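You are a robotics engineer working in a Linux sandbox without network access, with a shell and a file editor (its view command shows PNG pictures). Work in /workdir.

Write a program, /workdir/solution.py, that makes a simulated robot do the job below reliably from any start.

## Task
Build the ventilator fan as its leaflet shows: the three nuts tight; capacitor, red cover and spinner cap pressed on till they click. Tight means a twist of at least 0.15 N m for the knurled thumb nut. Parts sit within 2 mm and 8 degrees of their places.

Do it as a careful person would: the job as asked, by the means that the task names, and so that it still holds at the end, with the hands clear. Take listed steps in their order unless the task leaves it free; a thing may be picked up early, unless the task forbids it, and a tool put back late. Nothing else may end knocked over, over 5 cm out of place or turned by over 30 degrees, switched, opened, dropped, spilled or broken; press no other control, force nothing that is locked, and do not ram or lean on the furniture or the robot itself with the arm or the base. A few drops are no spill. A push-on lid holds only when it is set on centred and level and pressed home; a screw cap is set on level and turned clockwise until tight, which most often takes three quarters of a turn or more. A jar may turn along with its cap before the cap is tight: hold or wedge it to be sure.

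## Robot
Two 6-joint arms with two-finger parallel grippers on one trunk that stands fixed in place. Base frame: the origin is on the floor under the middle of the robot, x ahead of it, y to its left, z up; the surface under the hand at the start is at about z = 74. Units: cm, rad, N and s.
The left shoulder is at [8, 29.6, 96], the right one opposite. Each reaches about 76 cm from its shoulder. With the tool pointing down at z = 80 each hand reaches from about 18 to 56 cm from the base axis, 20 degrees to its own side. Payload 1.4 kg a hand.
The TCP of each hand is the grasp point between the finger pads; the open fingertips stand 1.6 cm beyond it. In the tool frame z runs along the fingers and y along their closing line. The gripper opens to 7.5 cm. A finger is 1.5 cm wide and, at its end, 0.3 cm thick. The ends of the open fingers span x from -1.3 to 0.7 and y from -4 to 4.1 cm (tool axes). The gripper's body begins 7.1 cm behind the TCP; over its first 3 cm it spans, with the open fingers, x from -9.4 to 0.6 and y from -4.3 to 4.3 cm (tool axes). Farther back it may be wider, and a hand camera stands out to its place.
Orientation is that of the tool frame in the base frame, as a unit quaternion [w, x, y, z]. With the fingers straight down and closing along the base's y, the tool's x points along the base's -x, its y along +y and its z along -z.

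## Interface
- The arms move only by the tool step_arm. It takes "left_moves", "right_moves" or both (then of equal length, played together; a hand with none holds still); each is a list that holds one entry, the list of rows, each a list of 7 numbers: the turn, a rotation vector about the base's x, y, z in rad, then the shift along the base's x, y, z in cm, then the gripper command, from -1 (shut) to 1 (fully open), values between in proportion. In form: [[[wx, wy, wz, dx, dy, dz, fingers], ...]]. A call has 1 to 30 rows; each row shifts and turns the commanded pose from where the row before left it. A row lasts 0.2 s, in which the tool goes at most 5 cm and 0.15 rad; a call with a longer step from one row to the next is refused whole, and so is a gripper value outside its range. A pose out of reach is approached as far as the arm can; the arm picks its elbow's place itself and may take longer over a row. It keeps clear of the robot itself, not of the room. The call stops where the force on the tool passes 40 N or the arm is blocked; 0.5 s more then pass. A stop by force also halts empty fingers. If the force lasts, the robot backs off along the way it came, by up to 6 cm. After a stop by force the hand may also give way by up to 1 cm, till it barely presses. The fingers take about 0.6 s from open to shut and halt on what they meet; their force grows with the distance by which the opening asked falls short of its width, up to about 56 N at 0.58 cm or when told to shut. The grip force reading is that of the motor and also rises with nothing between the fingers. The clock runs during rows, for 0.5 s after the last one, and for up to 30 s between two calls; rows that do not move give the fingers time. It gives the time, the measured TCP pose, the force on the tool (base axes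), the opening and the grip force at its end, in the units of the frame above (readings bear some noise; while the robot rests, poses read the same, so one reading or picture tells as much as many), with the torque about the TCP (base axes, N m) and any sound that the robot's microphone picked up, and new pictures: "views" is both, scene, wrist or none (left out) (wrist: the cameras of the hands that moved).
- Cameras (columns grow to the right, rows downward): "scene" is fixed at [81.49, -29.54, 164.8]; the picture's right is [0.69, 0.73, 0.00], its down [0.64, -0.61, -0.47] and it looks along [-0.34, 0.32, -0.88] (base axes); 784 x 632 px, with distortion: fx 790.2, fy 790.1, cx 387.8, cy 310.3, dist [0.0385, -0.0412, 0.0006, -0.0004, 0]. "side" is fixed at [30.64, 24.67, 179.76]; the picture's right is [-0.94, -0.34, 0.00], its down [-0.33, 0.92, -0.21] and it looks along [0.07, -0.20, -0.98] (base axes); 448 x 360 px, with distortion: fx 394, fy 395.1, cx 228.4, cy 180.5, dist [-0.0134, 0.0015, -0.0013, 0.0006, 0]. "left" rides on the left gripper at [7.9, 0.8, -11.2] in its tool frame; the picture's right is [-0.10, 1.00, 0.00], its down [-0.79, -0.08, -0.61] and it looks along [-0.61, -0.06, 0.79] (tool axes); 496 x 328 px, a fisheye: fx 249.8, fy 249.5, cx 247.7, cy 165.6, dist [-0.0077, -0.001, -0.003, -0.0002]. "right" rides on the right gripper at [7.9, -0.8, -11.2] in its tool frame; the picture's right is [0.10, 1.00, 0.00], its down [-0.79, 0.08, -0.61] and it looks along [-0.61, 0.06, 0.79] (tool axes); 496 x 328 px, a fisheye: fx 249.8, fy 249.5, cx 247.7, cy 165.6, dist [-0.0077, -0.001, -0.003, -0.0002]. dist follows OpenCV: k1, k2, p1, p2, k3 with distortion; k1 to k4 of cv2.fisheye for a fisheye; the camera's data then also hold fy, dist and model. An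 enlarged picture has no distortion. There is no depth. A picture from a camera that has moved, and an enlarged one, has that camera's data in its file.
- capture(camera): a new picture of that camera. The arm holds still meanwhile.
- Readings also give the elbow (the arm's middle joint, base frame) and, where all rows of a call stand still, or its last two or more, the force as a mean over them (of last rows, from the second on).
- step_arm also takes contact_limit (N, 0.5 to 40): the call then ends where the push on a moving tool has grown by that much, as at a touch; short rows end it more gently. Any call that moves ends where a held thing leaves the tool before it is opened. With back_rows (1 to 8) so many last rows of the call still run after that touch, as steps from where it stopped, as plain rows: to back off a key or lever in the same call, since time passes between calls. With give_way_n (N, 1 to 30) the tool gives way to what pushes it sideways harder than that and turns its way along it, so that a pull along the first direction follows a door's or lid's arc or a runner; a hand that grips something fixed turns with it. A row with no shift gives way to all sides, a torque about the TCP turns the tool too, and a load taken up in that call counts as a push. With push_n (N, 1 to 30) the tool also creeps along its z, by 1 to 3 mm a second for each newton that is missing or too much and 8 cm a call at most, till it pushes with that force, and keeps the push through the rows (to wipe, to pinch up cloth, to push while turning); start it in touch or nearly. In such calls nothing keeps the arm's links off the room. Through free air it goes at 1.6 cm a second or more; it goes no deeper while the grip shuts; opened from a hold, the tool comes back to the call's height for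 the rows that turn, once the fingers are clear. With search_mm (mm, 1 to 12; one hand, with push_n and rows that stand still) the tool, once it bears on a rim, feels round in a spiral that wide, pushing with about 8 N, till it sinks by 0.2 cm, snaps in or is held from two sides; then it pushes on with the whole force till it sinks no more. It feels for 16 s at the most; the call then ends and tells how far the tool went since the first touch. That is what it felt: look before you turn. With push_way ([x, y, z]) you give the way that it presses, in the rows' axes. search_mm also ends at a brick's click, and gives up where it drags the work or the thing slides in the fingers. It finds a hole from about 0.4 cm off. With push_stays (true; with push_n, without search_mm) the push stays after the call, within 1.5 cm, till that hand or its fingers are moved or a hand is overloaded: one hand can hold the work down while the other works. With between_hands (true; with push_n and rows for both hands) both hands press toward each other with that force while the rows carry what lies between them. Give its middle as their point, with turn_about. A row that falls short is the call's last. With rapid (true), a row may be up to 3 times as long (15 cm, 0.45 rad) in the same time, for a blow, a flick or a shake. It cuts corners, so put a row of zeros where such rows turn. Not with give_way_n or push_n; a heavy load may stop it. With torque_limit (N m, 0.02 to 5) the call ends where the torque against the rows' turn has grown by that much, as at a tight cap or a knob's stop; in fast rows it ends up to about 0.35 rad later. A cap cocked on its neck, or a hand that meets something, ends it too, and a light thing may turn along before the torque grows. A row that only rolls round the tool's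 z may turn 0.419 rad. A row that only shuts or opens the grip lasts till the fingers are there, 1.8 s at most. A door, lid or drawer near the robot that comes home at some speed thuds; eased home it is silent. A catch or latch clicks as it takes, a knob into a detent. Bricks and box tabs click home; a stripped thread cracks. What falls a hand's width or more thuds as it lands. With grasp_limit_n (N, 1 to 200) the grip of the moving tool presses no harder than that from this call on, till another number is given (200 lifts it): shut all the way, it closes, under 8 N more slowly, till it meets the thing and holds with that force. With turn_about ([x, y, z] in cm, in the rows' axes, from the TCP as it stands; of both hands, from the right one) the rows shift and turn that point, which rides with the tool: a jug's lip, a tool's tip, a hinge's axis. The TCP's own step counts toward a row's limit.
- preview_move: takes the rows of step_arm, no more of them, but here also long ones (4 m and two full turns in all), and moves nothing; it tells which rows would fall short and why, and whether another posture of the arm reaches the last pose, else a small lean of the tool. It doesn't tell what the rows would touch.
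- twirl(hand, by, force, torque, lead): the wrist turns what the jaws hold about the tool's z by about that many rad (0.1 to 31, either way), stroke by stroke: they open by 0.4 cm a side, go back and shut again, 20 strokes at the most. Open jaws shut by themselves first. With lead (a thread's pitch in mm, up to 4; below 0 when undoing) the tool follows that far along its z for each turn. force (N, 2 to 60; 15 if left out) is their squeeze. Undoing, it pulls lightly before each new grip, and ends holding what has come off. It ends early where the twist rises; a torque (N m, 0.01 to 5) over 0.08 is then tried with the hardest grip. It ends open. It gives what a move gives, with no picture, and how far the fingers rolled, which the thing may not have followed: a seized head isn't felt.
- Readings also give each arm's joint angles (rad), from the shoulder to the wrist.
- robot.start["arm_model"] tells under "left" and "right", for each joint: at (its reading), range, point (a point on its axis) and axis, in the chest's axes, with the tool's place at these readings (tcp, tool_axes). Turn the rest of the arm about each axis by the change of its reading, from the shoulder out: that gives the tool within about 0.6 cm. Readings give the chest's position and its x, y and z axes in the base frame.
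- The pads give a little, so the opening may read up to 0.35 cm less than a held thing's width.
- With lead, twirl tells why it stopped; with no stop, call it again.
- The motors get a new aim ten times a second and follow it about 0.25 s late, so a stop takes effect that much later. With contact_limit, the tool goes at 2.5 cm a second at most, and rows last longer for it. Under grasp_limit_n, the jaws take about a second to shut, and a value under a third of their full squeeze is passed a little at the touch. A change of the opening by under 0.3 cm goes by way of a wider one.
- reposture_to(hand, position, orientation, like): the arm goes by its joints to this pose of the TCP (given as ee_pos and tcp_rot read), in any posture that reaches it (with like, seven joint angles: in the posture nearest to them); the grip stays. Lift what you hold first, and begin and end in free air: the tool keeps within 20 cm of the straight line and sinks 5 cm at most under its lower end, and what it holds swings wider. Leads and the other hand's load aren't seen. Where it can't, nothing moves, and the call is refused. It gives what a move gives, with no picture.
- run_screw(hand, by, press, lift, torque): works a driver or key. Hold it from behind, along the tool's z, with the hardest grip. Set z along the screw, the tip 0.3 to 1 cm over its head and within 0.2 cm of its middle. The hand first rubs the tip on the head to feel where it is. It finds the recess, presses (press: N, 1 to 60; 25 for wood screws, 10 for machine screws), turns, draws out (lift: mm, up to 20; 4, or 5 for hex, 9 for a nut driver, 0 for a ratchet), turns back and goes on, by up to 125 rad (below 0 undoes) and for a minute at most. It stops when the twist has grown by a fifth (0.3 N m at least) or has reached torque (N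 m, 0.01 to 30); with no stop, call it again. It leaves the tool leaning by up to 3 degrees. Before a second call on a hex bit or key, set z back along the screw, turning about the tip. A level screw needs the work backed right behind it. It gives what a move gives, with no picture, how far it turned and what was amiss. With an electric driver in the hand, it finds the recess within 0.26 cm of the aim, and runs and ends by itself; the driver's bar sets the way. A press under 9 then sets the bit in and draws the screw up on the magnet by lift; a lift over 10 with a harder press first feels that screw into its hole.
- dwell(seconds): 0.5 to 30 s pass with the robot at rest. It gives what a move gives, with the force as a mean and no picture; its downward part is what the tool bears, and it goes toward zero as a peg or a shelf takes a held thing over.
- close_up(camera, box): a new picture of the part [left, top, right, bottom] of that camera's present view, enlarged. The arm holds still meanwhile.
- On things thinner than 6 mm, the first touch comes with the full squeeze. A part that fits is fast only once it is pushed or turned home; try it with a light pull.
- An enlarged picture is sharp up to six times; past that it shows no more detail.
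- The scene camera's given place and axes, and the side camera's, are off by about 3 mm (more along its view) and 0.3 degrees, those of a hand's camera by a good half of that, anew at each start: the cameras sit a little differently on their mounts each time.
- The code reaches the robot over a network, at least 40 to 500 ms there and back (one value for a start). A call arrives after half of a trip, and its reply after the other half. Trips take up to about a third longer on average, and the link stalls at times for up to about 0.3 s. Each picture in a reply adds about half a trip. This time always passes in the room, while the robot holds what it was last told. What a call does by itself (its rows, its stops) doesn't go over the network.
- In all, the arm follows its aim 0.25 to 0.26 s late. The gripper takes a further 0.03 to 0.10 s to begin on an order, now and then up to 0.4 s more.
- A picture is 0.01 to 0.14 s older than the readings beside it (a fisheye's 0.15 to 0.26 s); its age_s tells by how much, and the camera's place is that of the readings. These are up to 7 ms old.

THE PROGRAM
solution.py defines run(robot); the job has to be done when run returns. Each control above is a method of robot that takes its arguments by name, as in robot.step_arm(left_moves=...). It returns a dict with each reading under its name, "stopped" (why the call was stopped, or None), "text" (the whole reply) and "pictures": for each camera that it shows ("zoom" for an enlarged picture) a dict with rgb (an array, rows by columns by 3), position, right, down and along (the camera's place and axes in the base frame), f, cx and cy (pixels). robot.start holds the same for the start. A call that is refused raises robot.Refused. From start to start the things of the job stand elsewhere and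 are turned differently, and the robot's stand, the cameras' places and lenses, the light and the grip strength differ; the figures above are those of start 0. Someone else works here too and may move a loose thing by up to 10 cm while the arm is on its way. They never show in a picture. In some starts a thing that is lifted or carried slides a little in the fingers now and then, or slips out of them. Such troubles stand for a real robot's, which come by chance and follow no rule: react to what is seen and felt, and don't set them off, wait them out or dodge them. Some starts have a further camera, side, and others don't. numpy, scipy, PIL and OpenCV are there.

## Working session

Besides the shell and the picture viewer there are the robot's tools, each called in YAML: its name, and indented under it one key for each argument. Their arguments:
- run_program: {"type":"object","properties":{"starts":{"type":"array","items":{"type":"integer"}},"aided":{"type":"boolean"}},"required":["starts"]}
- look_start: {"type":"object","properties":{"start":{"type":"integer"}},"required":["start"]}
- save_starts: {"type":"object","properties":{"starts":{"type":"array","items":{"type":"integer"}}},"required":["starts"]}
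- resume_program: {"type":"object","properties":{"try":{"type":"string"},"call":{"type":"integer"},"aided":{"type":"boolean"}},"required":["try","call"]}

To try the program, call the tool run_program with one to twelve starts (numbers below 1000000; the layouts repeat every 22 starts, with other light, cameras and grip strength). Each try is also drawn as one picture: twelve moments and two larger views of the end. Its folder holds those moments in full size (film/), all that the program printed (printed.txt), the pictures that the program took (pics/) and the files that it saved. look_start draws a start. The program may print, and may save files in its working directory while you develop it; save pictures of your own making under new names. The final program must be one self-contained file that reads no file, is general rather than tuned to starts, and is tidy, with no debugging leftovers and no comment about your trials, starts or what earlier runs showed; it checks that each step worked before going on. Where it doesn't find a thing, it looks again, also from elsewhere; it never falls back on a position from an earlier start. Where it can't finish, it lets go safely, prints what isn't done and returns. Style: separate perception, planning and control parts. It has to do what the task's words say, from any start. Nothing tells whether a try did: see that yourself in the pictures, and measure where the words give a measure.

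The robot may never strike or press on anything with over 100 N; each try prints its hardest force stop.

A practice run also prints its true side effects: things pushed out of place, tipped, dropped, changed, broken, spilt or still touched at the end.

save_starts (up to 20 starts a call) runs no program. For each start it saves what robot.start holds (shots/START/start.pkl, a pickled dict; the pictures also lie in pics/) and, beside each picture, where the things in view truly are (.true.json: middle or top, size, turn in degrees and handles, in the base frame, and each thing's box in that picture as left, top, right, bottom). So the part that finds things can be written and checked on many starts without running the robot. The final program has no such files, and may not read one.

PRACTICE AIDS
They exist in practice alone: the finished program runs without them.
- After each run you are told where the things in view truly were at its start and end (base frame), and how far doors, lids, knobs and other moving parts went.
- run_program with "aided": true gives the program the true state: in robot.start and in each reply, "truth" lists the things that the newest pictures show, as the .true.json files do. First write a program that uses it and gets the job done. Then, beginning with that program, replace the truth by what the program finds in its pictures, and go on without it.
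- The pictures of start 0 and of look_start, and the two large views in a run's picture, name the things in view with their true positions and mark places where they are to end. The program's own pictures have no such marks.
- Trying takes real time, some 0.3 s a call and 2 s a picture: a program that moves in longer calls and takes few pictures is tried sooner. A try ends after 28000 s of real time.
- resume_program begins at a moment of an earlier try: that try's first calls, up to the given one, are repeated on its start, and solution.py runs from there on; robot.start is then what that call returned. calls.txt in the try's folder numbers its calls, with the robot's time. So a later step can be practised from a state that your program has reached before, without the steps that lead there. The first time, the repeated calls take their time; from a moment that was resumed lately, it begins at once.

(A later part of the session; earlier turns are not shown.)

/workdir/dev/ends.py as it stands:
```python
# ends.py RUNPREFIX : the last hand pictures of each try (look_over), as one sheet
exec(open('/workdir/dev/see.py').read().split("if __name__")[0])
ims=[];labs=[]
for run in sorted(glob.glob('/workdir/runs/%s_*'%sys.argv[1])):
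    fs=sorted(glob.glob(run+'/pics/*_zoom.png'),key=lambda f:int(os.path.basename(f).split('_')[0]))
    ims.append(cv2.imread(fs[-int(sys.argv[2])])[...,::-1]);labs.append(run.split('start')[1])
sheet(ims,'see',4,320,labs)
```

run_program:
  starts: [329,374,376,378,379,380,381,382,383,390,394,395]

```text
start 329: the program ran to its end; ended at 3004 s after 1862 calls; force stops 0; side effects: none; picture: runs/025_start329/film.png
truly, at the start (base frame, cm): ventilator frame middle [44.9, -25.6, 77.3], turned -134.0 degrees; long distance tube middle [51.5, -16.4, 76.0], turned -21.0 degrees; long distance tube middle [63.8, -20.1, 77.2], turned 174.0 degrees; long distance tube middle [43.4, -47.2, 76.0], turned 57.0 degrees; red-sealed bearing middle [47.2, -1.2, 74.4], turned 12.0 degrees; red-sealed bearing middle [68.8, -28.0, 74.4], turned -175.0 degrees; small wound stator middle [46.9, -41.9, 75.9], turned -64.0 degrees; cage rotor middle [73.3, -16.8, 80.2], turned -56.0 degrees; nylon spacer middle [33.5, -16.9, 74.5], turned 111.0 degrees; three-eared end shield middle [30.9, -57.8, 75.4], turned -120.0 degrees; shaft collar middle [61.9, -27.8, 74.4], turned -77.0 degrees; fan propeller middle [56.6, -35.8, 75.1], turned -135.0 degrees; porcelain fuse carrier middle [61.8, 5.4, 75.0], turned -89.0 degrees; knurled thumb nut middle [63.1, -7.5, 75.9], turned 17.0 degrees; knurled thumb nut middle [73.5, -24.8, 74.7], turned 168.0 degrees; knurled thumb nut middle [45.1, -9.5, 74.7], turned -132.0 degrees
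truly, at the end (base frame, cm): ventilator frame middle [36.5, 0.4, 77.3], turned -114.0 degrees; long distance tube middle [32.1, 2.3, 77.4], turned -107.0 degrees; long distance tube middle [37.1, -4.4, 77.4], turned -107.0 degrees; long distance tube middle [40.3, 3.2, 77.4], turned -162.0 degrees; red-sealed bearing middle [36.5, 0.4, 80.0], turned 117.0 degrees; red-sealed bearing middle [36.5, 0.4, 75.6], turned -100.0 degrees; small wound stator middle [36.5, 0.4, 77.5], turned -2.0 degrees; cage rotor middle [36.5, 0.4, 80.2], turned -14.0 degrees; nylon spacer middle [36.5, 0.4, 79.1], turned 165.0 degrees; three-eared end shield middle [36.6, -0.7, 79.6], turned 6.0 degrees; shaft collar middle [61.9, -27.8, 74.4], turned -77.0 degrees; fan propeller middle [56.6, -35.8, 75.1], turned -135.0 degrees; porcelain fuse carrier middle [29.4, -2.9, 76.1], turned -114.0 degrees; knurled thumb nut middle [40.4, 3.2, 80.5], turned 77.0 degrees; knurled thumb nut middle [37.0, -4.4, 80.5], turned -143.0 degrees; knurled thumb nut middle [32.1, 2.3, 80.5], turned 138.0 degrees
Setback: the tube is not where it was.
Setback: the bearing is not where it was.
Setback: the nut is not in its place.
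Setback: the nut is not where it was.
Setback: the nut is not where it was.
Setback: the nut is not where it was.
Setback: the nut is not where it was.
Setback: the nut is not where it was.
Setback: the nut is not where it was.
Setback: the nut is not where it was.
Setback: the nut is not where it was.
Setback: the nut is not where it was.
Not done: nut, collar, propeller, spinner cap.

start 374: the program ran to its end; ended at 1416 s after 851 calls; force stops 0; side effects: none; picture: runs/025_start374/film.png
truly, at the start (base frame, cm): ventilator frame middle [48.7, 5.4, 77.3], turned -85.0 degrees; long distance tube middle [44.1, 23.8, 77.2], turned 116.0 degrees; long distance tube middle [36.3, 39.3, 76.0], turned 39.0 degrees; long distance tube middle [53.5, 38.4, 76.0], turned -97.0 degrees; red-sealed bearing middle [26.8, 1.7, 74.4], turned -151.0 degrees; red-sealed bearing middle [43.9, 40.8, 74.4], turned -86.0 degrees; small wound stator middle [38.8, -34.7, 75.9], turned -81.0 degrees; cage rotor middle [67.2, 35.0, 79.0], turned 93.0 degrees; nylon spacer middle [37.4, 10.3, 74.5], turned -52.0 degrees; three-eared end shield middle [53.1, -19.2, 75.4], turned -81.0 degrees; shaft collar middle [35.9, 16.8, 74.4], turned -13.0 degrees; fan propeller middle [64.9, 3.5, 75.1], turned -87.0 degrees; porcelain fuse carrier middle [38.4, -10.8, 75.0], turned 134.0 degrees; knurled thumb nut middle [55.5, 19.2, 75.9], turned -164.0 degrees; knurled thumb nut middle [49.4, 36.1, 74.7], turned -12.0 degrees; knurled thumb nut middle [69.1, 20.6, 74.7], turned 33.0 degrees
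truly, at the end (base frame, cm): ventilator frame middle [34.5, 0.6, 77.3], turned -5.0 degrees; long distance tube middle [34.1, -4.2, 77.4], turned 50.0 degrees; long distance tube middle [38.8, 2.6, 77.4], turned 32.0 degrees; long distance tube middle [30.6, 3.4, 77.4], turned -102.0 degrees; red-sealed bearing middle [34.5, 0.6, 80.0], turned -165.0 degrees; red-sealed bearing middle [34.5, 0.6, 75.6], turned -149.0 degrees; small wound stator middle [34.5, 0.6, 77.5], turned -35.0 degrees; cage rotor middle [34.5, 0.6, 80.2], turned 35.0 degrees; nylon spacer middle [34.5, 0.6, 79.1], turned -87.0 degrees; three-eared end shield middle [33.6, 1.2, 79.6], turned -125.0 degrees; shaft collar middle [34.5, 0.6, 81.8], turned -38.0 degrees; fan propeller middle [34.6, 0.4, 83.4], turned -69.0 degrees; porcelain fuse carrier middle [39.8, -5.1, 76.1], turned 175.0 degrees; knurled thumb nut middle [38.8, 2.6, 80.5], turned -144.0 degrees; knurled thumb nut middle [34.0, -4.2, 80.5], turned 150.0 degrees; knurled thumb nut middle [30.6, 3.4, 80.5], turned -28.0 degrees
Setback: the fingers do not get to the spinner cap.
Setback: the fingers do not get to the spinner cap.
The fan is built.

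start 376: the program ran to its end; ended at 1840 s after 976 calls; force stops 0; side effects: none; picture: runs/025_start376/film.png
truly, at the start (base frame, cm): ventilator frame middle [49.3, -3.0, 77.3], turned -90.0 degrees; long distance tube middle [59.7, 15.8, 77.2], turned -170.0 degrees; long distance tube middle [56.6, 10.9, 76.0], turned 125.0 degrees; long distance tube middle [37.7, 3.4, 76.0], turned -55.0 degrees; red-sealed bearing middle [31.6, -1.0, 74.4], turned -130.0 degrees; red-sealed bearing middle [31.5, 5.9, 74.4], turned -71.0 degrees; small wound stator middle [38.3, -31.7, 75.9], turned -7.0 degrees; cage rotor middle [49.6, 32.6, 79.0], turned 19.0 degrees; nylon spacer middle [71.8, 31.3, 74.5], turned -111.0 degrees; three-eared end shield middle [50.0, -23.0, 75.4], turned 97.0 degrees; shaft collar middle [61.5, 31.4, 74.4], turned -27.0 degrees; fan propeller middle [64.4, -3.7, 75.1], turned -4.0 degrees; porcelain fuse carrier middle [37.7, 24.5, 75.0], turned -124.0 degrees; knurled thumb nut middle [43.0, 16.1, 75.9], turned 26.0 degrees; knurled thumb nut middle [54.9, 34.9, 74.7], turned -27.0 degrees; knurled thumb nut middle [43.4, 30.5, 74.7], turned -144.0 degrees
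truly, at the end (base frame, cm): ventilator frame middle [32.7, -4.7, 77.3], turned -30.0 degrees; long distance tube middle [30.3, -0.6, 77.4], turned 160.0 degrees; long distance tube middle [37.5, -4.7, 77.4], turned -95.0 degrees; long distance tube middle [30.3, -8.9, 77.4], turned -46.0 degrees; red-sealed bearing middle [32.7, -4.7, 80.0], turned -140.0 degrees; red-sealed bearing middle [32.7, -4.7, 75.6], turned -70.0 degrees; small wound stator middle [32.7, -4.7, 77.5], turned 13.0 degrees; cage rotor middle [32.7, -4.7, 80.2], turned -30.0 degrees; three-eared end shield middle [33.8, -4.7, 79.6], turned 90.0 degrees; shaft collar middle [32.7, -4.7, 81.8], turned -66.0 degrees; fan propeller middle [33.0, -4.6, 83.4], turned 29.0 degrees; porcelain fuse carrier middle [35.1, -12.1, 76.1], turned 150.0 degrees; knurled thumb nut middle [30.3, -0.6, 80.5], turned -50.0 degrees; knurled thumb nut middle [30.3, -8.9, 80.5], turned 162.0 degrees; knurled thumb nut middle [37.5, -4.7, 80.5], turned 92.0 degrees; spinner cap middle [32.7, -4.7, 85.5], turned -173.0 degrees
The fan is built.

start 378: the program ran to its end; ended at 1598 s after 893 calls; force stops 0; side effects: none; picture: runs/025_start378/film.png
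truly, at the start (base frame, cm): ventilator frame middle [30.5, -7.2, 77.3], turned 106.0 degrees; long distance tube middle [39.0, 5.4, 76.0], turned 56.0 degrees; long distance tube middle [57.8, -14.0, 76.0], turned 124.0 degrees; long distance tube middle [45.4, -17.7, 76.0], turned -65.0 degrees; red-sealed bearing middle [51.9, 1.2, 74.4], turned 89.0 degrees; red-sealed bearing middle [47.9, 0.4, 74.4], turned 175.0 degrees; small wound stator middle [35.5, -30.3, 75.9], turned 22.0 degrees; cage rotor middle [67.7, 8.3, 79.0], turned 2.0 degrees; nylon spacer middle [33.3, 7.6, 74.5], turned -23.0 degrees; three-eared end shield middle [60.7, -32.2, 75.4], turned -168.0 degrees; shaft collar middle [39.8, 26.4, 74.4], turned 148.0 degrees; fan propeller middle [65.3, -5.3, 75.1], turned -90.0 degrees; porcelain fuse carrier middle [36.1, 19.3, 75.0], turned -114.0 degrees; knurled thumb nut middle [51.1, 18.7, 75.9], turned 37.0 degrees; knurled thumb nut middle [52.5, -12.9, 74.7], turned -65.0 degrees; knurled thumb nut middle [50.5, 8.0, 75.9], turned -116.0 degrees
truly, at the end (base frame, cm): ventilator frame middle [34.8, -3.4, 77.3], turned 179.0 degrees; long distance tube middle [30.7, -5.7, 77.4], turned 15.0 degrees; long distance tube middle [38.9, -5.9, 77.4], turned 51.0 degrees; long distance tube middle [34.9, 1.4, 77.4], turned -15.0 degrees; red-sealed bearing middle [34.8, -3.4, 80.0], turned -141.0 degrees; red-sealed bearing middle [34.9, -3.4, 75.6], turned 83.0 degrees; small wound stator middle [34.8, -3.4, 77.5], turned 100.0 degrees; cage rotor middle [34.8, -3.4, 80.2], turned -30.0 degrees; nylon spacer middle [34.8, -3.4, 79.1], turned -13.0 degrees; three-eared end shield middle [34.8, -2.3, 79.6], turned 179.0 degrees; shaft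 collar middle [34.8, -3.4, 81.8], turned 137.0 degrees; fan propeller middle [35.0, -3.6, 83.4], turned -65.0 degrees; porcelain fuse carrier middle [29.2, 1.9, 76.1], turned 179.0 degrees; knurled thumb nut middle [30.6, -5.7, 80.5], turned -70.0 degrees; knurled thumb nut middle [34.9, 1.4, 80.5], turned -88.0 degrees; knurled thumb nut middle [39.0, -5.9, 80.5], turned -172.0 degrees
Setback: the frame slipped out of the fingers.
Setback: no good grip on the bearing.
The fan is built.

start 379: the program ran to its end; ended at 1481 s after 908 calls; force stops 0; side effects: none; picture: runs/025_start379/film.png
truly, at the start (base frame, cm): ventilator frame middle [44.6, -4.4, 77.3], turned 36.0 degrees; long distance tube middle [60.3, 8.5, 76.0], turned 165.0 degrees; long distance tube middle [36.6, 32.0, 76.0], turned 29.0 degrees; long distance tube middle [70.6, 26.8, 76.0], turned 81.0 degrees; red-sealed bearing middle [30.1, 0.9, 74.4], turned -93.0 degrees; red-sealed bearing middle [32.2, 19.2, 74.4], turned -51.0 degrees; small wound stator middle [48.9, -29.2, 75.9], turned 87.0 degrees; cage rotor middle [49.4, 32.7, 79.0], turned 173.0 degrees; nylon spacer middle [42.8, 26.1, 75.7], turned 124.0 degrees; three-eared end shield middle [64.3, -14.4, 75.4], turned -82.0 degrees; shaft collar middle [62.0, 33.0, 74.4], turned 156.0 degrees; fan propeller middle [65.3, -0.2, 75.1], turned -90.0 degrees; porcelain fuse carrier middle [61.6, 27.2, 76.2], turned -114.0 degrees; knurled thumb nut middle [54.4, 15.6, 75.9], turned 139.0 degrees; knurled thumb nut middle [37.8, 15.6, 74.7], turned -137.0 degrees; knurled thumb nut middle [38.4, -19.3, 74.7], turned 180.0 degrees
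truly, at the end (base frame, cm): ventilator frame middle [33.6, -0.1, 77.3], turned -23.0 degrees; long distance tube middle [38.3, 0.4, 77.4], turned -175.0 degrees; long distance tube middle [31.7, -4.5, 77.4], turned -75.0 degrees; long distance tube middle [30.8, 3.8, 77.4], turned 48.0 degrees; red-sealed bearing middle [33.6, -0.1, 80.0], turned -99.0 degrees; red-sealed bearing middle [33.6, -0.1, 75.6], turned -75.0 degrees; small wound stator middle [33.6, -0.1, 77.5], turned -135.0 degrees; cage rotor middle [33.6, -0.2, 80.2], turned 128.0 degrees; nylon spacer middle [33.6, -0.1, 79.1], turned 101.0 degrees; three-eared end shield middle [33.2, -1.2, 79.6], turned -24.0 degrees; shaft collar middle [33.6, -0.1, 81.8], turned 123.0 degrees; fan propeller middle [33.8, -0.4, 83.4], turned -57.0 degrees; porcelain fuse carrier middle [36.9, -7.2, 76.1], turned 156.0 degrees; knurled thumb nut middle [38.4, 0.4, 80.5], turned 161.0 degrees; knurled thumb nut middle [30.8, 3.7, 80.5], turned 134.0 degrees; knurled thumb nut middle [31.7, -4.5, 80.5], turned -158.0 degrees
Setback: the stator is not where it was.
The fan is built.

start 380: the program ran to its end; ended at 1548 s after 818 calls; force stops 0; side effects: none; picture: runs/025_start380/film.png
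truly, at the start (base frame, cm): ventilator frame middle [31.7, -7.0, 77.3], turned -130.0 degrees; long distance tube middle [64.6, 13.9, 77.2], turned -126.0 degrees; long distance tube middle [47.4, 26.2, 76.0], turned 78.0 degrees; long distance tube middle [54.3, -18.0, 76.0], turned 17.0 degrees; red-sealed bearing middle [63.9, 3.3, 74.4], turned -34.0 degrees; red-sealed bearing middle [47.3, 3.5, 74.4], turned 38.0 degrees; small wound stator middle [31.9, -28.1, 75.9], turned 64.0 degrees; cage rotor middle [64.7, 24.9, 79.0], turned -153.0 degrees; nylon spacer middle [31.2, 21.6, 74.5], turned -169.0 degrees; three-eared end shield middle [49.7, -32.1, 75.4], turned 91.0 degrees; shaft collar middle [51.9, 3.8, 74.4], turned 135.0 degrees; fan propeller middle [57.9, -7.1, 75.1], turned 171.0 degrees; porcelain fuse carrier middle [50.4, 29.7, 75.0], turned 156.0 degrees; knurled thumb nut middle [61.1, 30.3, 74.7], turned 20.0 degrees; knurled thumb nut middle [56.6, 26.6, 74.7], turned 154.0 degrees; knurled thumb nut middle [38.6, 29.6, 74.7], turned -112.0 degrees
truly, at the end (base frame, cm): ventilator frame middle [32.7, -0.2, 77.3], turned -50.0 degrees; long distance tube middle [31.9, 4.6, 77.4], turned 166.0 degrees; long distance tube middle [37.3, -1.9, 77.4], turned 50.0 degrees; long distance tube middle [29.0, -3.3, 77.4], turned 99.0 degrees; red-sealed bearing middle [32.7, -0.2, 80.0], turned -13.0 degrees; red-sealed bearing middle [32.7, -0.2, 75.6], turned 61.0 degrees; small wound stator middle [32.7, -0.2, 77.5], turned 158.0 degrees; cage rotor middle [32.7, -0.2, 80.2], turned 158.0 degrees; nylon spacer middle [32.7, -0.2, 79.1], turned 173.0 degrees; three-eared end shield middle [32.5, 0.8, 79.6], turned -170.0 degrees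; shaft collar middle [32.8, -0.2, 81.8], turned -132.0 degrees; fan propeller middle [32.5, -0.3, 83.4], turned -155.0 degrees; porcelain fuse carrier middle [32.5, -8.0, 76.1], turned 130.0 degrees; knurled thumb nut middle [31.9, 4.5, 80.5], turned -93.0 degrees; knurled thumb nut middle [37.2, -1.8, 80.5], turned 170.0 degrees; knurled thumb nut middle [29.1, -3.3, 80.5], turned 87.0 degrees
Setback: no good grip on the nut.
The fan is built.

start 381: the program ran to its end; ended at 1529 s after 879 calls; force stops 0; side effects: none; picture: runs/025_start381/film.png
truly, at the start (base frame, cm): ventilator frame middle [46.6, -11.6, 77.3], turned -6.0 degrees; long distance tube middle [39.7, 20.1, 77.2], turned -162.0 degrees; long distance tube middle [45.0, 4.2, 76.0], turned -82.0 degrees; long distance tube middle [57.4, 14.2, 77.2], turned 31.0 degrees; red-sealed bearing middle [33.5, -1.7, 74.4], turned 68.0 degrees; red-sealed bearing middle [50.9, 28.5, 74.4], turned -105.0 degrees; small wound stator middle [46.9, -42.9, 75.9], turned 108.0 degrees; cage rotor middle [36.3, 12.5, 79.0], turned -23.0 degrees; nylon spacer middle [34.8, 21.4, 74.5], turned 129.0 degrees; three-eared end shield middle [63.0, -32.2, 75.4], turned 145.0 degrees; shaft collar middle [57.1, 26.0, 74.4], turned -22.0 degrees; fan propeller middle [64.2, -0.7, 75.1], turned 94.0 degrees; porcelain fuse carrier middle [65.6, 22.0, 76.2], turned -174.0 degrees; knurled thumb nut middle [33.0, -10.3, 74.7], turned 133.0 degrees; knurled thumb nut middle [45.9, 28.3, 74.7], turned 114.0 degrees; knurled thumb nut middle [68.1, 18.5, 74.7], turned 41.0 degrees
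truly, at the end (base frame, cm): ventilator frame middle [33.2, 0.0, 77.3], turned -6.0 degrees; long distance tube middle [37.6, 1.9, 77.4], turned -138.0 degrees; long distance tube middle [32.7, -4.8, 77.4], turned -128.0 degrees; long distance tube middle [29.3, 2.8, 77.4], turned -104.0 degrees; red-sealed bearing middle [33.2, -0.1, 80.0], turned 74.0 degrees; red-sealed bearing middle [33.2, 0.0, 75.6], turned -141.0 degrees; small wound stator middle [33.2, 0.0, 77.5], turned 162.0 degrees; cage rotor middle [33.2, -0.1, 80.2], turned -39.0 degrees; nylon spacer middle [33.2, -0.1, 79.1], turned 123.0 degrees; three-eared end shield middle [32.4, 0.6, 79.6], turned -126.0 degrees; shaft collar middle [33.2, -0.1, 81.8], turned -148.0 degrees; fan propeller middle [33.1, 0.2, 83.4], turned 127.0 degrees; porcelain fuse carrier middle [38.4, -5.8, 76.1], turned 174.0 degrees; knurled thumb nut middle [37.6, 2.0, 80.5], turned -157.0 degrees; knurled thumb nut middle [32.7, -4.8, 80.5], turned -3.0 degrees; knurled thumb nut middle [29.3, 2.8, 80.5], turned -22.0 degrees
Setback: the red cover is not where it was.
Setback: the spinner cap is not where it was.
The fan is built.

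start 382: the program ran to its end; ended at 1622 s after 908 calls; force stops 0; side effects: none; picture: runs/025_start382/film.png
truly, at the start (base frame, cm): ventilator frame middle [49.3, -6.6, 77.3], turned -92.0 degrees; long distance tube middle [50.6, 30.0, 76.0], turned -145.0 degrees; long distance tube middle [35.2, 22.1, 76.0], turned 94.0 degrees; long distance tube middle [54.5, 28.9, 76.0], turned 66.0 degrees; red-sealed bearing middle [27.2, -2.8, 74.4], turned -67.0 degrees; red-sealed bearing middle [52.0, 21.2, 75.6], turned -13.0 degrees; small wound stator middle [23.6, -20.0, 75.9], turned -144.0 degrees; cage rotor middle [42.3, 8.4, 80.2], turned -54.0 degrees; nylon spacer middle [70.3, 11.6, 74.5], turned -50.0 degrees; three-eared end shield middle [43.5, -38.1, 75.4], turned 159.0 degrees; shaft collar middle [64.5, 27.0, 74.4], turned 37.0 degrees; fan propeller middle [64.9, -4.6, 75.1], turned -92.0 degrees; porcelain fuse carrier middle [55.6, 6.0, 76.2], turned 12.0 degrees; knurled thumb nut middle [64.1, 19.0, 75.9], turned -2.0 degrees; knurled thumb nut middle [38.4, -17.6, 74.7], turned -166.0 degrees; knurled thumb nut middle [35.4, 10.7, 74.7], turned 175.0 degrees
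truly, at the end (base frame, cm): ventilator frame middle [36.6, -4.9, 77.3], turned -112.0 degrees; long distance tube middle [37.2, -9.7, 77.4], turned -55.0 degrees; long distance tube middle [32.1, -3.2, 77.4], turned 73.0 degrees; long distance tube middle [40.4, -2.0, 77.4], turned 44.0 degrees; red-sealed bearing middle [36.6, -4.9, 80.0], turned -148.0 degrees; red-sealed bearing middle [36.6, -5.0, 75.6], turned -4.0 degrees; small wound stator middle [36.6, -4.9, 77.5], turned -146.0 degrees; cage rotor middle [36.6, -5.0, 80.2], turned -45.0 degrees; nylon spacer middle [36.6, -5.0, 79.1], turned -140.0 degrees; three-eared end shield middle [35.6, -4.5, 79.6], turned -112.0 degrees; shaft collar middle [36.6, -5.0, 81.8], turned 36.0 degrees; fan propeller middle [36.7, -5.2, 83.4], turned -76.0 degrees; porcelain fuse carrier middle [29.6, -8.3, 76.1], turned -112.0 degrees; knurled thumb nut middle [40.4, -2.0, 80.5], turned -13.0 degrees; knurled thumb nut middle [37.2, -9.7, 80.5], turned -144.0 degrees; knurled thumb nut middle [32.1, -3.1, 80.5], turned 152.0 degrees
The fan is built.

start 383: the program ran to its end; ended at 1898 s after 918 calls; force stops 0; side effects: none; picture: runs/025_start383/film.png
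truly, at the start (base frame, cm): ventilator frame middle [49.2, -7.6, 77.3], turned -86.0 degrees; long distance tube middle [62.5, 12.1, 77.2], turned 167.0 degrees; long distance tube middle [68.9, 15.9, 76.0], turned -5.0 degrees; long distance tube middle [53.4, 24.9, 76.0], turned -36.0 degrees; red-sealed bearing middle [47.3, 35.9, 74.4], turned 114.0 degrees; red-sealed bearing middle [34.9, 3.8, 74.4], turned -70.0 degrees; small wound stator middle [28.7, -25.6, 75.9], turned 54.0 degrees; cage rotor middle [46.5, 26.2, 79.0], turned 103.0 degrees; nylon spacer middle [27.8, 10.8, 74.5], turned 53.0 degrees; three-eared end shield middle [56.6, -27.5, 75.4], turned 105.0 degrees; shaft collar middle [56.9, 28.0, 74.4], turned -87.0 degrees; fan propeller middle [65.2, -7.7, 75.1], turned -90.0 degrees; porcelain fuse carrier middle [69.8, -19.4, 75.0], turned -34.0 degrees; knurled thumb nut middle [36.0, 21.9, 74.7], turned -137.0 degrees; knurled thumb nut middle [68.6, 12.3, 74.7], turned -174.0 degrees; knurled thumb nut middle [35.0, -7.7, 74.7], turned 122.0 degrees
truly, at the end (base frame, cm): ventilator frame middle [33.9, 0.0, 77.3], turned -26.0 degrees; long distance tube middle [38.7, 0.3, 77.4], turned 130.0 degrees; long distance tube middle [31.2, 4.0, 77.4], turned -70.0 degrees; long distance tube middle [31.8, -4.3, 77.4], turned -62.0 degrees; red-sealed bearing middle [33.9, 0.0, 80.0], turned 62.0 degrees; red-sealed bearing middle [33.9, 0.0, 75.6], turned -75.0 degrees; small wound stator middle [33.9, 0.0, 77.5], turned 78.0 degrees; cage rotor middle [33.9, 0.0, 80.2], turned 58.0 degrees; nylon spacer middle [33.9, 0.0, 79.1], turned 67.0 degrees; three-eared end shield middle [33.3, 1.0, 79.6], turned -146.0 degrees; shaft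 collar middle [33.9, 0.0, 81.8], turned 178.0 degrees; fan propeller middle [34.0, -0.2, 83.4], turned -71.0 degrees; porcelain fuse carrier middle [36.8, -7.2, 76.1], turned -26.0 degrees; knurled thumb nut middle [38.7, 0.3, 80.5], turned 151.0 degrees; knurled thumb nut middle [31.2, 4.0, 80.5], turned 111.0 degrees; knurled thumb nut middle [31.8, -4.3, 80.5], turned 102.0 degrees
Setback: the fingers do not get to the capacitor.
Setback: the capacitor is not where it was.
The fan is built.

start 390: the program ran to its end; ended at 1659 s after 863 calls; force stops 0; side effects: none; picture: runs/025_start390/film.png
truly, at the start (base frame, cm): ventilator frame middle [57.7, -29.0, 77.3], turned 79.0 degrees; long distance tube middle [46.6, 10.9, 77.2], turned -161.0 degrees; long distance tube middle [40.0, 28.8, 76.0], turned 50.0 degrees; long distance tube middle [60.5, 18.6, 77.2], turned 22.0 degrees; red-sealed bearing middle [49.8, -8.1, 74.4], turned -93.0 degrees; red-sealed bearing middle [73.1, 17.1, 74.4], turned 46.0 degrees; small wound stator middle [38.6, -21.8, 75.9], turned -141.0 degrees; cage rotor middle [54.5, 28.0, 79.0], turned -82.0 degrees; nylon spacer middle [65.4, 3.5, 74.5], turned 164.0 degrees; three-eared end shield middle [33.4, -8.7, 75.4], turned -24.0 degrees; shaft collar middle [50.5, 11.4, 75.6], turned 119.0 degrees; fan propeller middle [61.1, -5.9, 75.1], turned -91.0 degrees; porcelain fuse carrier middle [34.7, 18.6, 75.0], turned 143.0 degrees; knurled thumb nut middle [47.3, 30.1, 74.7], turned -26.0 degrees; knurled thumb nut middle [59.3, 28.3, 74.7], turned -143.0 degrees; knurled thumb nut middle [36.2, 10.1, 74.7], turned -14.0 degrees
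truly, at the end (base frame, cm): ventilator frame middle [33.3, -0.7, 77.3], turned 59.0 degrees; long distance tube middle [33.5, 4.2, 77.4], turned 148.0 degrees; long distance tube middle [37.5, -3.2, 77.4], turned 8.0 degrees; long distance tube middle [29.1, -3.0, 77.4], turned 51.0 degrees; red-sealed bearing middle [33.3, -0.6, 75.6], turned -15.0 degrees; red-sealed bearing middle [33.3, -0.6, 80.0], turned 35.0 degrees; small wound stator middle [33.3, -0.7, 77.5], turned -72.0 degrees; cage rotor middle [33.3, -0.6, 80.2], turned -134.0 degrees; nylon spacer middle [33.4, -0.6, 79.1], turned 114.0 degrees; three-eared end shield middle [32.4, -1.2, 79.6], turned -62.0 degrees; shaft collar middle [33.3, -0.6, 81.8], turned 106.0 degrees; fan propeller middle [33.4, -0.9, 83.4], turned -76.0 degrees; porcelain fuse carrier middle [40.8, 1.6, 76.1], turned 59.0 degrees; knurled thumb nut middle [37.4, -3.2, 80.5], turned -100.0 degrees; knurled thumb nut middle [33.4, 4.1, 80.5], turned -149.0 degrees; knurled thumb nut middle [29.1, -3.0, 80.5], turned 137.0 degrees
Setback: the fuse carrier is not where it was.
The fan is built.

start 394: the program ran to its end; ended at 1761 s after 1024 calls; force stops 0; side effects: none; picture: runs/025_start394/film.png
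truly, at the start (base frame, cm): ventilator frame middle [37.3, 5.8, 77.3], turned 91.0 degrees; long distance tube middle [32.2, 26.7, 76.0], turned 57.0 degrees; long distance tube middle [68.4, 22.5, 76.0], turned -4.0 degrees; long distance tube middle [48.2, 40.6, 76.0], turned 94.0 degrees; red-sealed bearing middle [74.0, 29.2, 74.4], turned 129.0 degrees; red-sealed bearing middle [34.7, 35.2, 74.4], turned 2.0 degrees; small wound stator middle [39.3, -10.0, 75.9], turned -67.0 degrees; cage rotor middle [33.5, 20.5, 79.0], turned -64.0 degrees; nylon spacer middle [35.6, 29.9, 74.5], turned -1.0 degrees; three-eared end shield middle [31.0, -23.1, 75.4], turned -114.0 degrees; shaft collar middle [42.8, 39.7, 74.4], turned 63.0 degrees; fan propeller middle [59.7, -18.1, 75.1], turned -86.0 degrees; porcelain fuse carrier middle [55.7, 10.1, 75.0], turned -55.0 degrees; knurled thumb nut middle [62.5, 30.0, 75.9], turned -109.0 degrees; knurled thumb nut middle [51.7, 39.3, 74.7], turned 175.0 degrees; knurled thumb nut middle [55.3, 27.0, 75.9], turned -131.0 degrees
truly, at the end (base frame, cm): ventilator frame middle [32.7, 3.7, 77.3], turned 91.0 degrees; long distance tube middle [37.5, 3.8, 77.4], turned 48.0 degrees; long distance tube middle [30.3, -0.5, 77.4], turned -63.0 degrees; long distance tube middle [30.2, 7.9, 77.4], turned 45.0 degrees; red-sealed bearing middle [32.7, 3.7, 80.0], turned 179.0 degrees; red-sealed bearing middle [32.7, 3.7, 75.6], turned -57.0 degrees; small wound stator middle [32.7, 3.7, 77.5], turned -86.0 degrees; cage rotor middle [32.7, 3.7, 80.2], turned -83.0 degrees; nylon spacer middle [32.7, 3.7, 79.1], turned -21.0 degrees; three-eared end shield middle [32.1, 2.8, 79.6], turned -29.0 degrees; shaft collar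 middle [32.7, 3.7, 81.8], turned 3.0 degrees; fan propeller middle [32.7, 3.5, 83.4], turned -93.0 degrees; porcelain fuse carrier middle [37.8, 9.6, 76.1], turned -88.0 degrees; knurled thumb nut middle [30.3, -0.5, 80.5], turned 115.0 degrees; knurled thumb nut middle [37.5, 3.8, 80.5], turned 93.0 degrees; knurled thumb nut middle [30.2, 7.8, 80.5], turned 46.0 degrees
Setback: the nut does not go in.
The fan is built.

start 395: the program ran to its end; ended at 1625 s after 1026 calls; force stops 0; side effects: none; picture: runs/025_start395/film.png
truly, at the start (base frame, cm): ventilator frame middle [44.9, -25.6, 77.3], turned -134.0 degrees; long distance tube middle [51.5, -16.4, 76.0], turned -21.0 degrees; long distance tube middle [63.8, -20.1, 77.2], turned 174.0 degrees; long distance tube middle [43.4, -47.2, 76.0], turned 57.0 degrees; red-sealed bearing middle [47.2, -1.2, 74.4], turned 12.0 degrees; red-sealed bearing middle [68.8, -28.0, 74.4], turned -175.0 degrees; small wound stator middle [46.9, -41.9, 75.9], turned -64.0 degrees; cage rotor middle [73.3, -16.8, 80.2], turned -56.0 degrees; nylon spacer middle [33.5, -16.9, 74.5], turned 111.0 degrees; three-eared end shield middle [30.9, -57.8, 75.4], turned -120.0 degrees; shaft collar middle [61.9, -27.8, 74.4], turned -77.0 degrees; fan propeller middle [56.6, -35.8, 75.1], turned -135.0 degrees; porcelain fuse carrier middle [61.8, 5.4, 75.0], turned -89.0 degrees; knurled thumb nut middle [63.1, -7.5, 75.9], turned 17.0 degrees; knurled thumb nut middle [73.5, -24.8, 74.7], turned 168.0 degrees; knurled thumb nut middle [45.1, -9.5, 74.7], turned -132.0 degrees
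truly, at the end (base frame, cm): ventilator frame middle [35.4, -0.1, 77.3], turned -115.0 degrees; long distance tube middle [35.9, -4.9, 77.4], turned -24.0 degrees; long distance tube middle [39.4, 2.7, 77.4], turned 110.0 degrees; long distance tube middle [31.1, 1.9, 77.4], turned 63.0 degrees; red-sealed bearing middle [35.5, -0.1, 75.6], turned -60.0 degrees; red-sealed bearing middle [35.4, -0.2, 80.0], turned -98.0 degrees; small wound stator middle [35.4, -0.2, 77.5], turned -8.0 degrees; cage rotor middle [35.5, -0.2, 80.2], turned -11.0 degrees; nylon spacer middle [35.4, -0.2, 79.1], turned 135.0 degrees; three-eared end shield middle [35.6, -1.3, 79.6], turned 5.0 degrees; shaft collar middle [35.5, -0.2, 81.8], turned -41.0 degrees; fan propeller middle [35.2, -0.1, 83.4], turned 171.0 degrees; porcelain fuse carrier middle [28.3, -3.2, 76.1], turned -115.0 degrees; knurled thumb nut middle [39.4, 2.6, 80.5], turned 49.0 degrees; knurled thumb nut middle [35.9, -4.9, 80.5], turned -141.0 degrees; knurled thumb nut middle [31.1, 1.9, 80.5], turned -141.0 degrees
Setback: no good grip on the spinner cap.
The fan is built.
```

```bash
cd /workdir; cmp solution.py solution_plain_a.bak && echo same; ls runs/025_start329; head -3 runs/025_start329/calls.txt | cut -c1-250; grep -n "torque_limit" runs/025_start329/calls.txt | tail -22 | cut -c1-330; for r in runs/025_*; do echo $r snaps $(grep -c "snap" $r/calls.txt) torque-stops $(grep -c "torque grew" $r/calls.txt); done; python3 dev/ends.py 025 2
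```

```text
same
calls.txt
film
film.png
pics
printed.txt
solution.py
1 3.7 s step_arm
2 6.7 s step_arm
3 6.8 s capture
runs/025_start329 snaps 0 torque-stops 0
runs/025_start374 snaps 0 torque-stops 0
runs/025_start376 snaps 0 torque-stops 0
runs/025_start378 snaps 0 torque-stops 0
runs/025_start379 snaps 0 torque-stops 0
runs/025_start380 snaps 0 torque-stops 0
runs/025_start381 snaps 0 torque-stops 0
runs/025_start382 snaps 0 torque-stops 0
runs/025_start383 snaps 0 torque-stops 0
runs/025_start390 snaps 0 torque-stops 0
runs/025_start394 snaps 0 torque-stops 0
runs/025_start395 snaps 0 torque-stops 0
```

View /workdir/v/see.jpg

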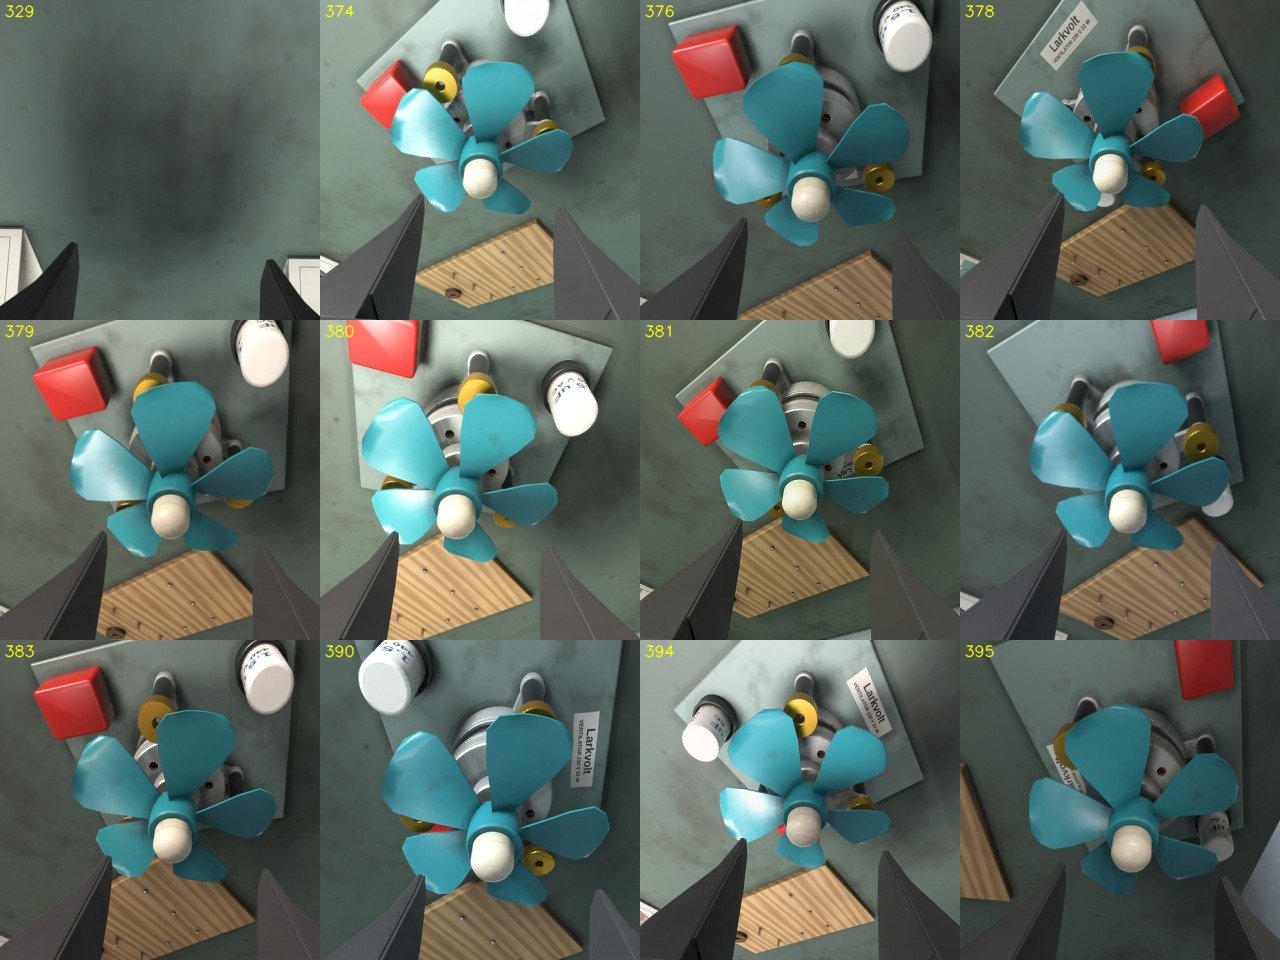

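```bash
cd /workdir && cmp solution.py solution_plain_a.bak && echo same && python3 -m py_compile solution.py && wc -l solution.py && grep -nE "open\(|pickle|np\.load|imwrite|truth|\.save\(" solution.py | head; for d in runs/025_start*; do echo "== $d"; tail -n 12 $d/printed.txt; done
```

```text
same
3053 solution.py
2077:def room_to_open(room, arm, opening):
2394:            if abs(opening - arm.opening) > 0.3 and (q := room_to_open(self.room, arm, opening)) is not None:
== runs/025_start329
Setback: the bearing is not where it was.
Setback: the nut is not in its place.
Setback: the nut is not where it was.
Setback: the nut is not where it was.
Setback: the nut is not where it was.
Setback: the nut is not where it was.
Setback: the nut is not where it was.
Setback: the nut is not where it was.
Setback: the nut is not where it was.
Setback: the nut is not where it was.
Setback: the nut is not where it was.
Not done: nut, collar, propeller, spinner cap.
== runs/025_start374
Setback: the fingers do not get to the spinner cap.
Setback: the fingers do not get to the spinner cap.
The fan is built.
== runs/025_start376
The fan is built.
== runs/025_start378
Setback: the frame slipped out of the fingers.
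Setback: no good grip on the bearing.
The fan is built.
== runs/025_start379
Setback: the stator is not where it was.
The fan is built.
== runs/025_start380
Setback: no good grip on the nut.
The fan is built.
== runs/025_start381
Setback: the red cover is not where it was.
Setback: the spinner cap is not where it was.
The fan is built.
== runs/025_start382
The fan is built.
== runs/025_start383
Setback: the fingers do not get to the capacitor.
Setback: the capacitor is not where it was.
The fan is built.
== runs/025_start390
Setback: the fuse carrier is not where it was.
The fan is built.
== runs/025_start394
Setback: the nut does not go in.
The fan is built.
== runs/025_start395
Setback: no good grip on the spinner cap.
The fan is built.
```

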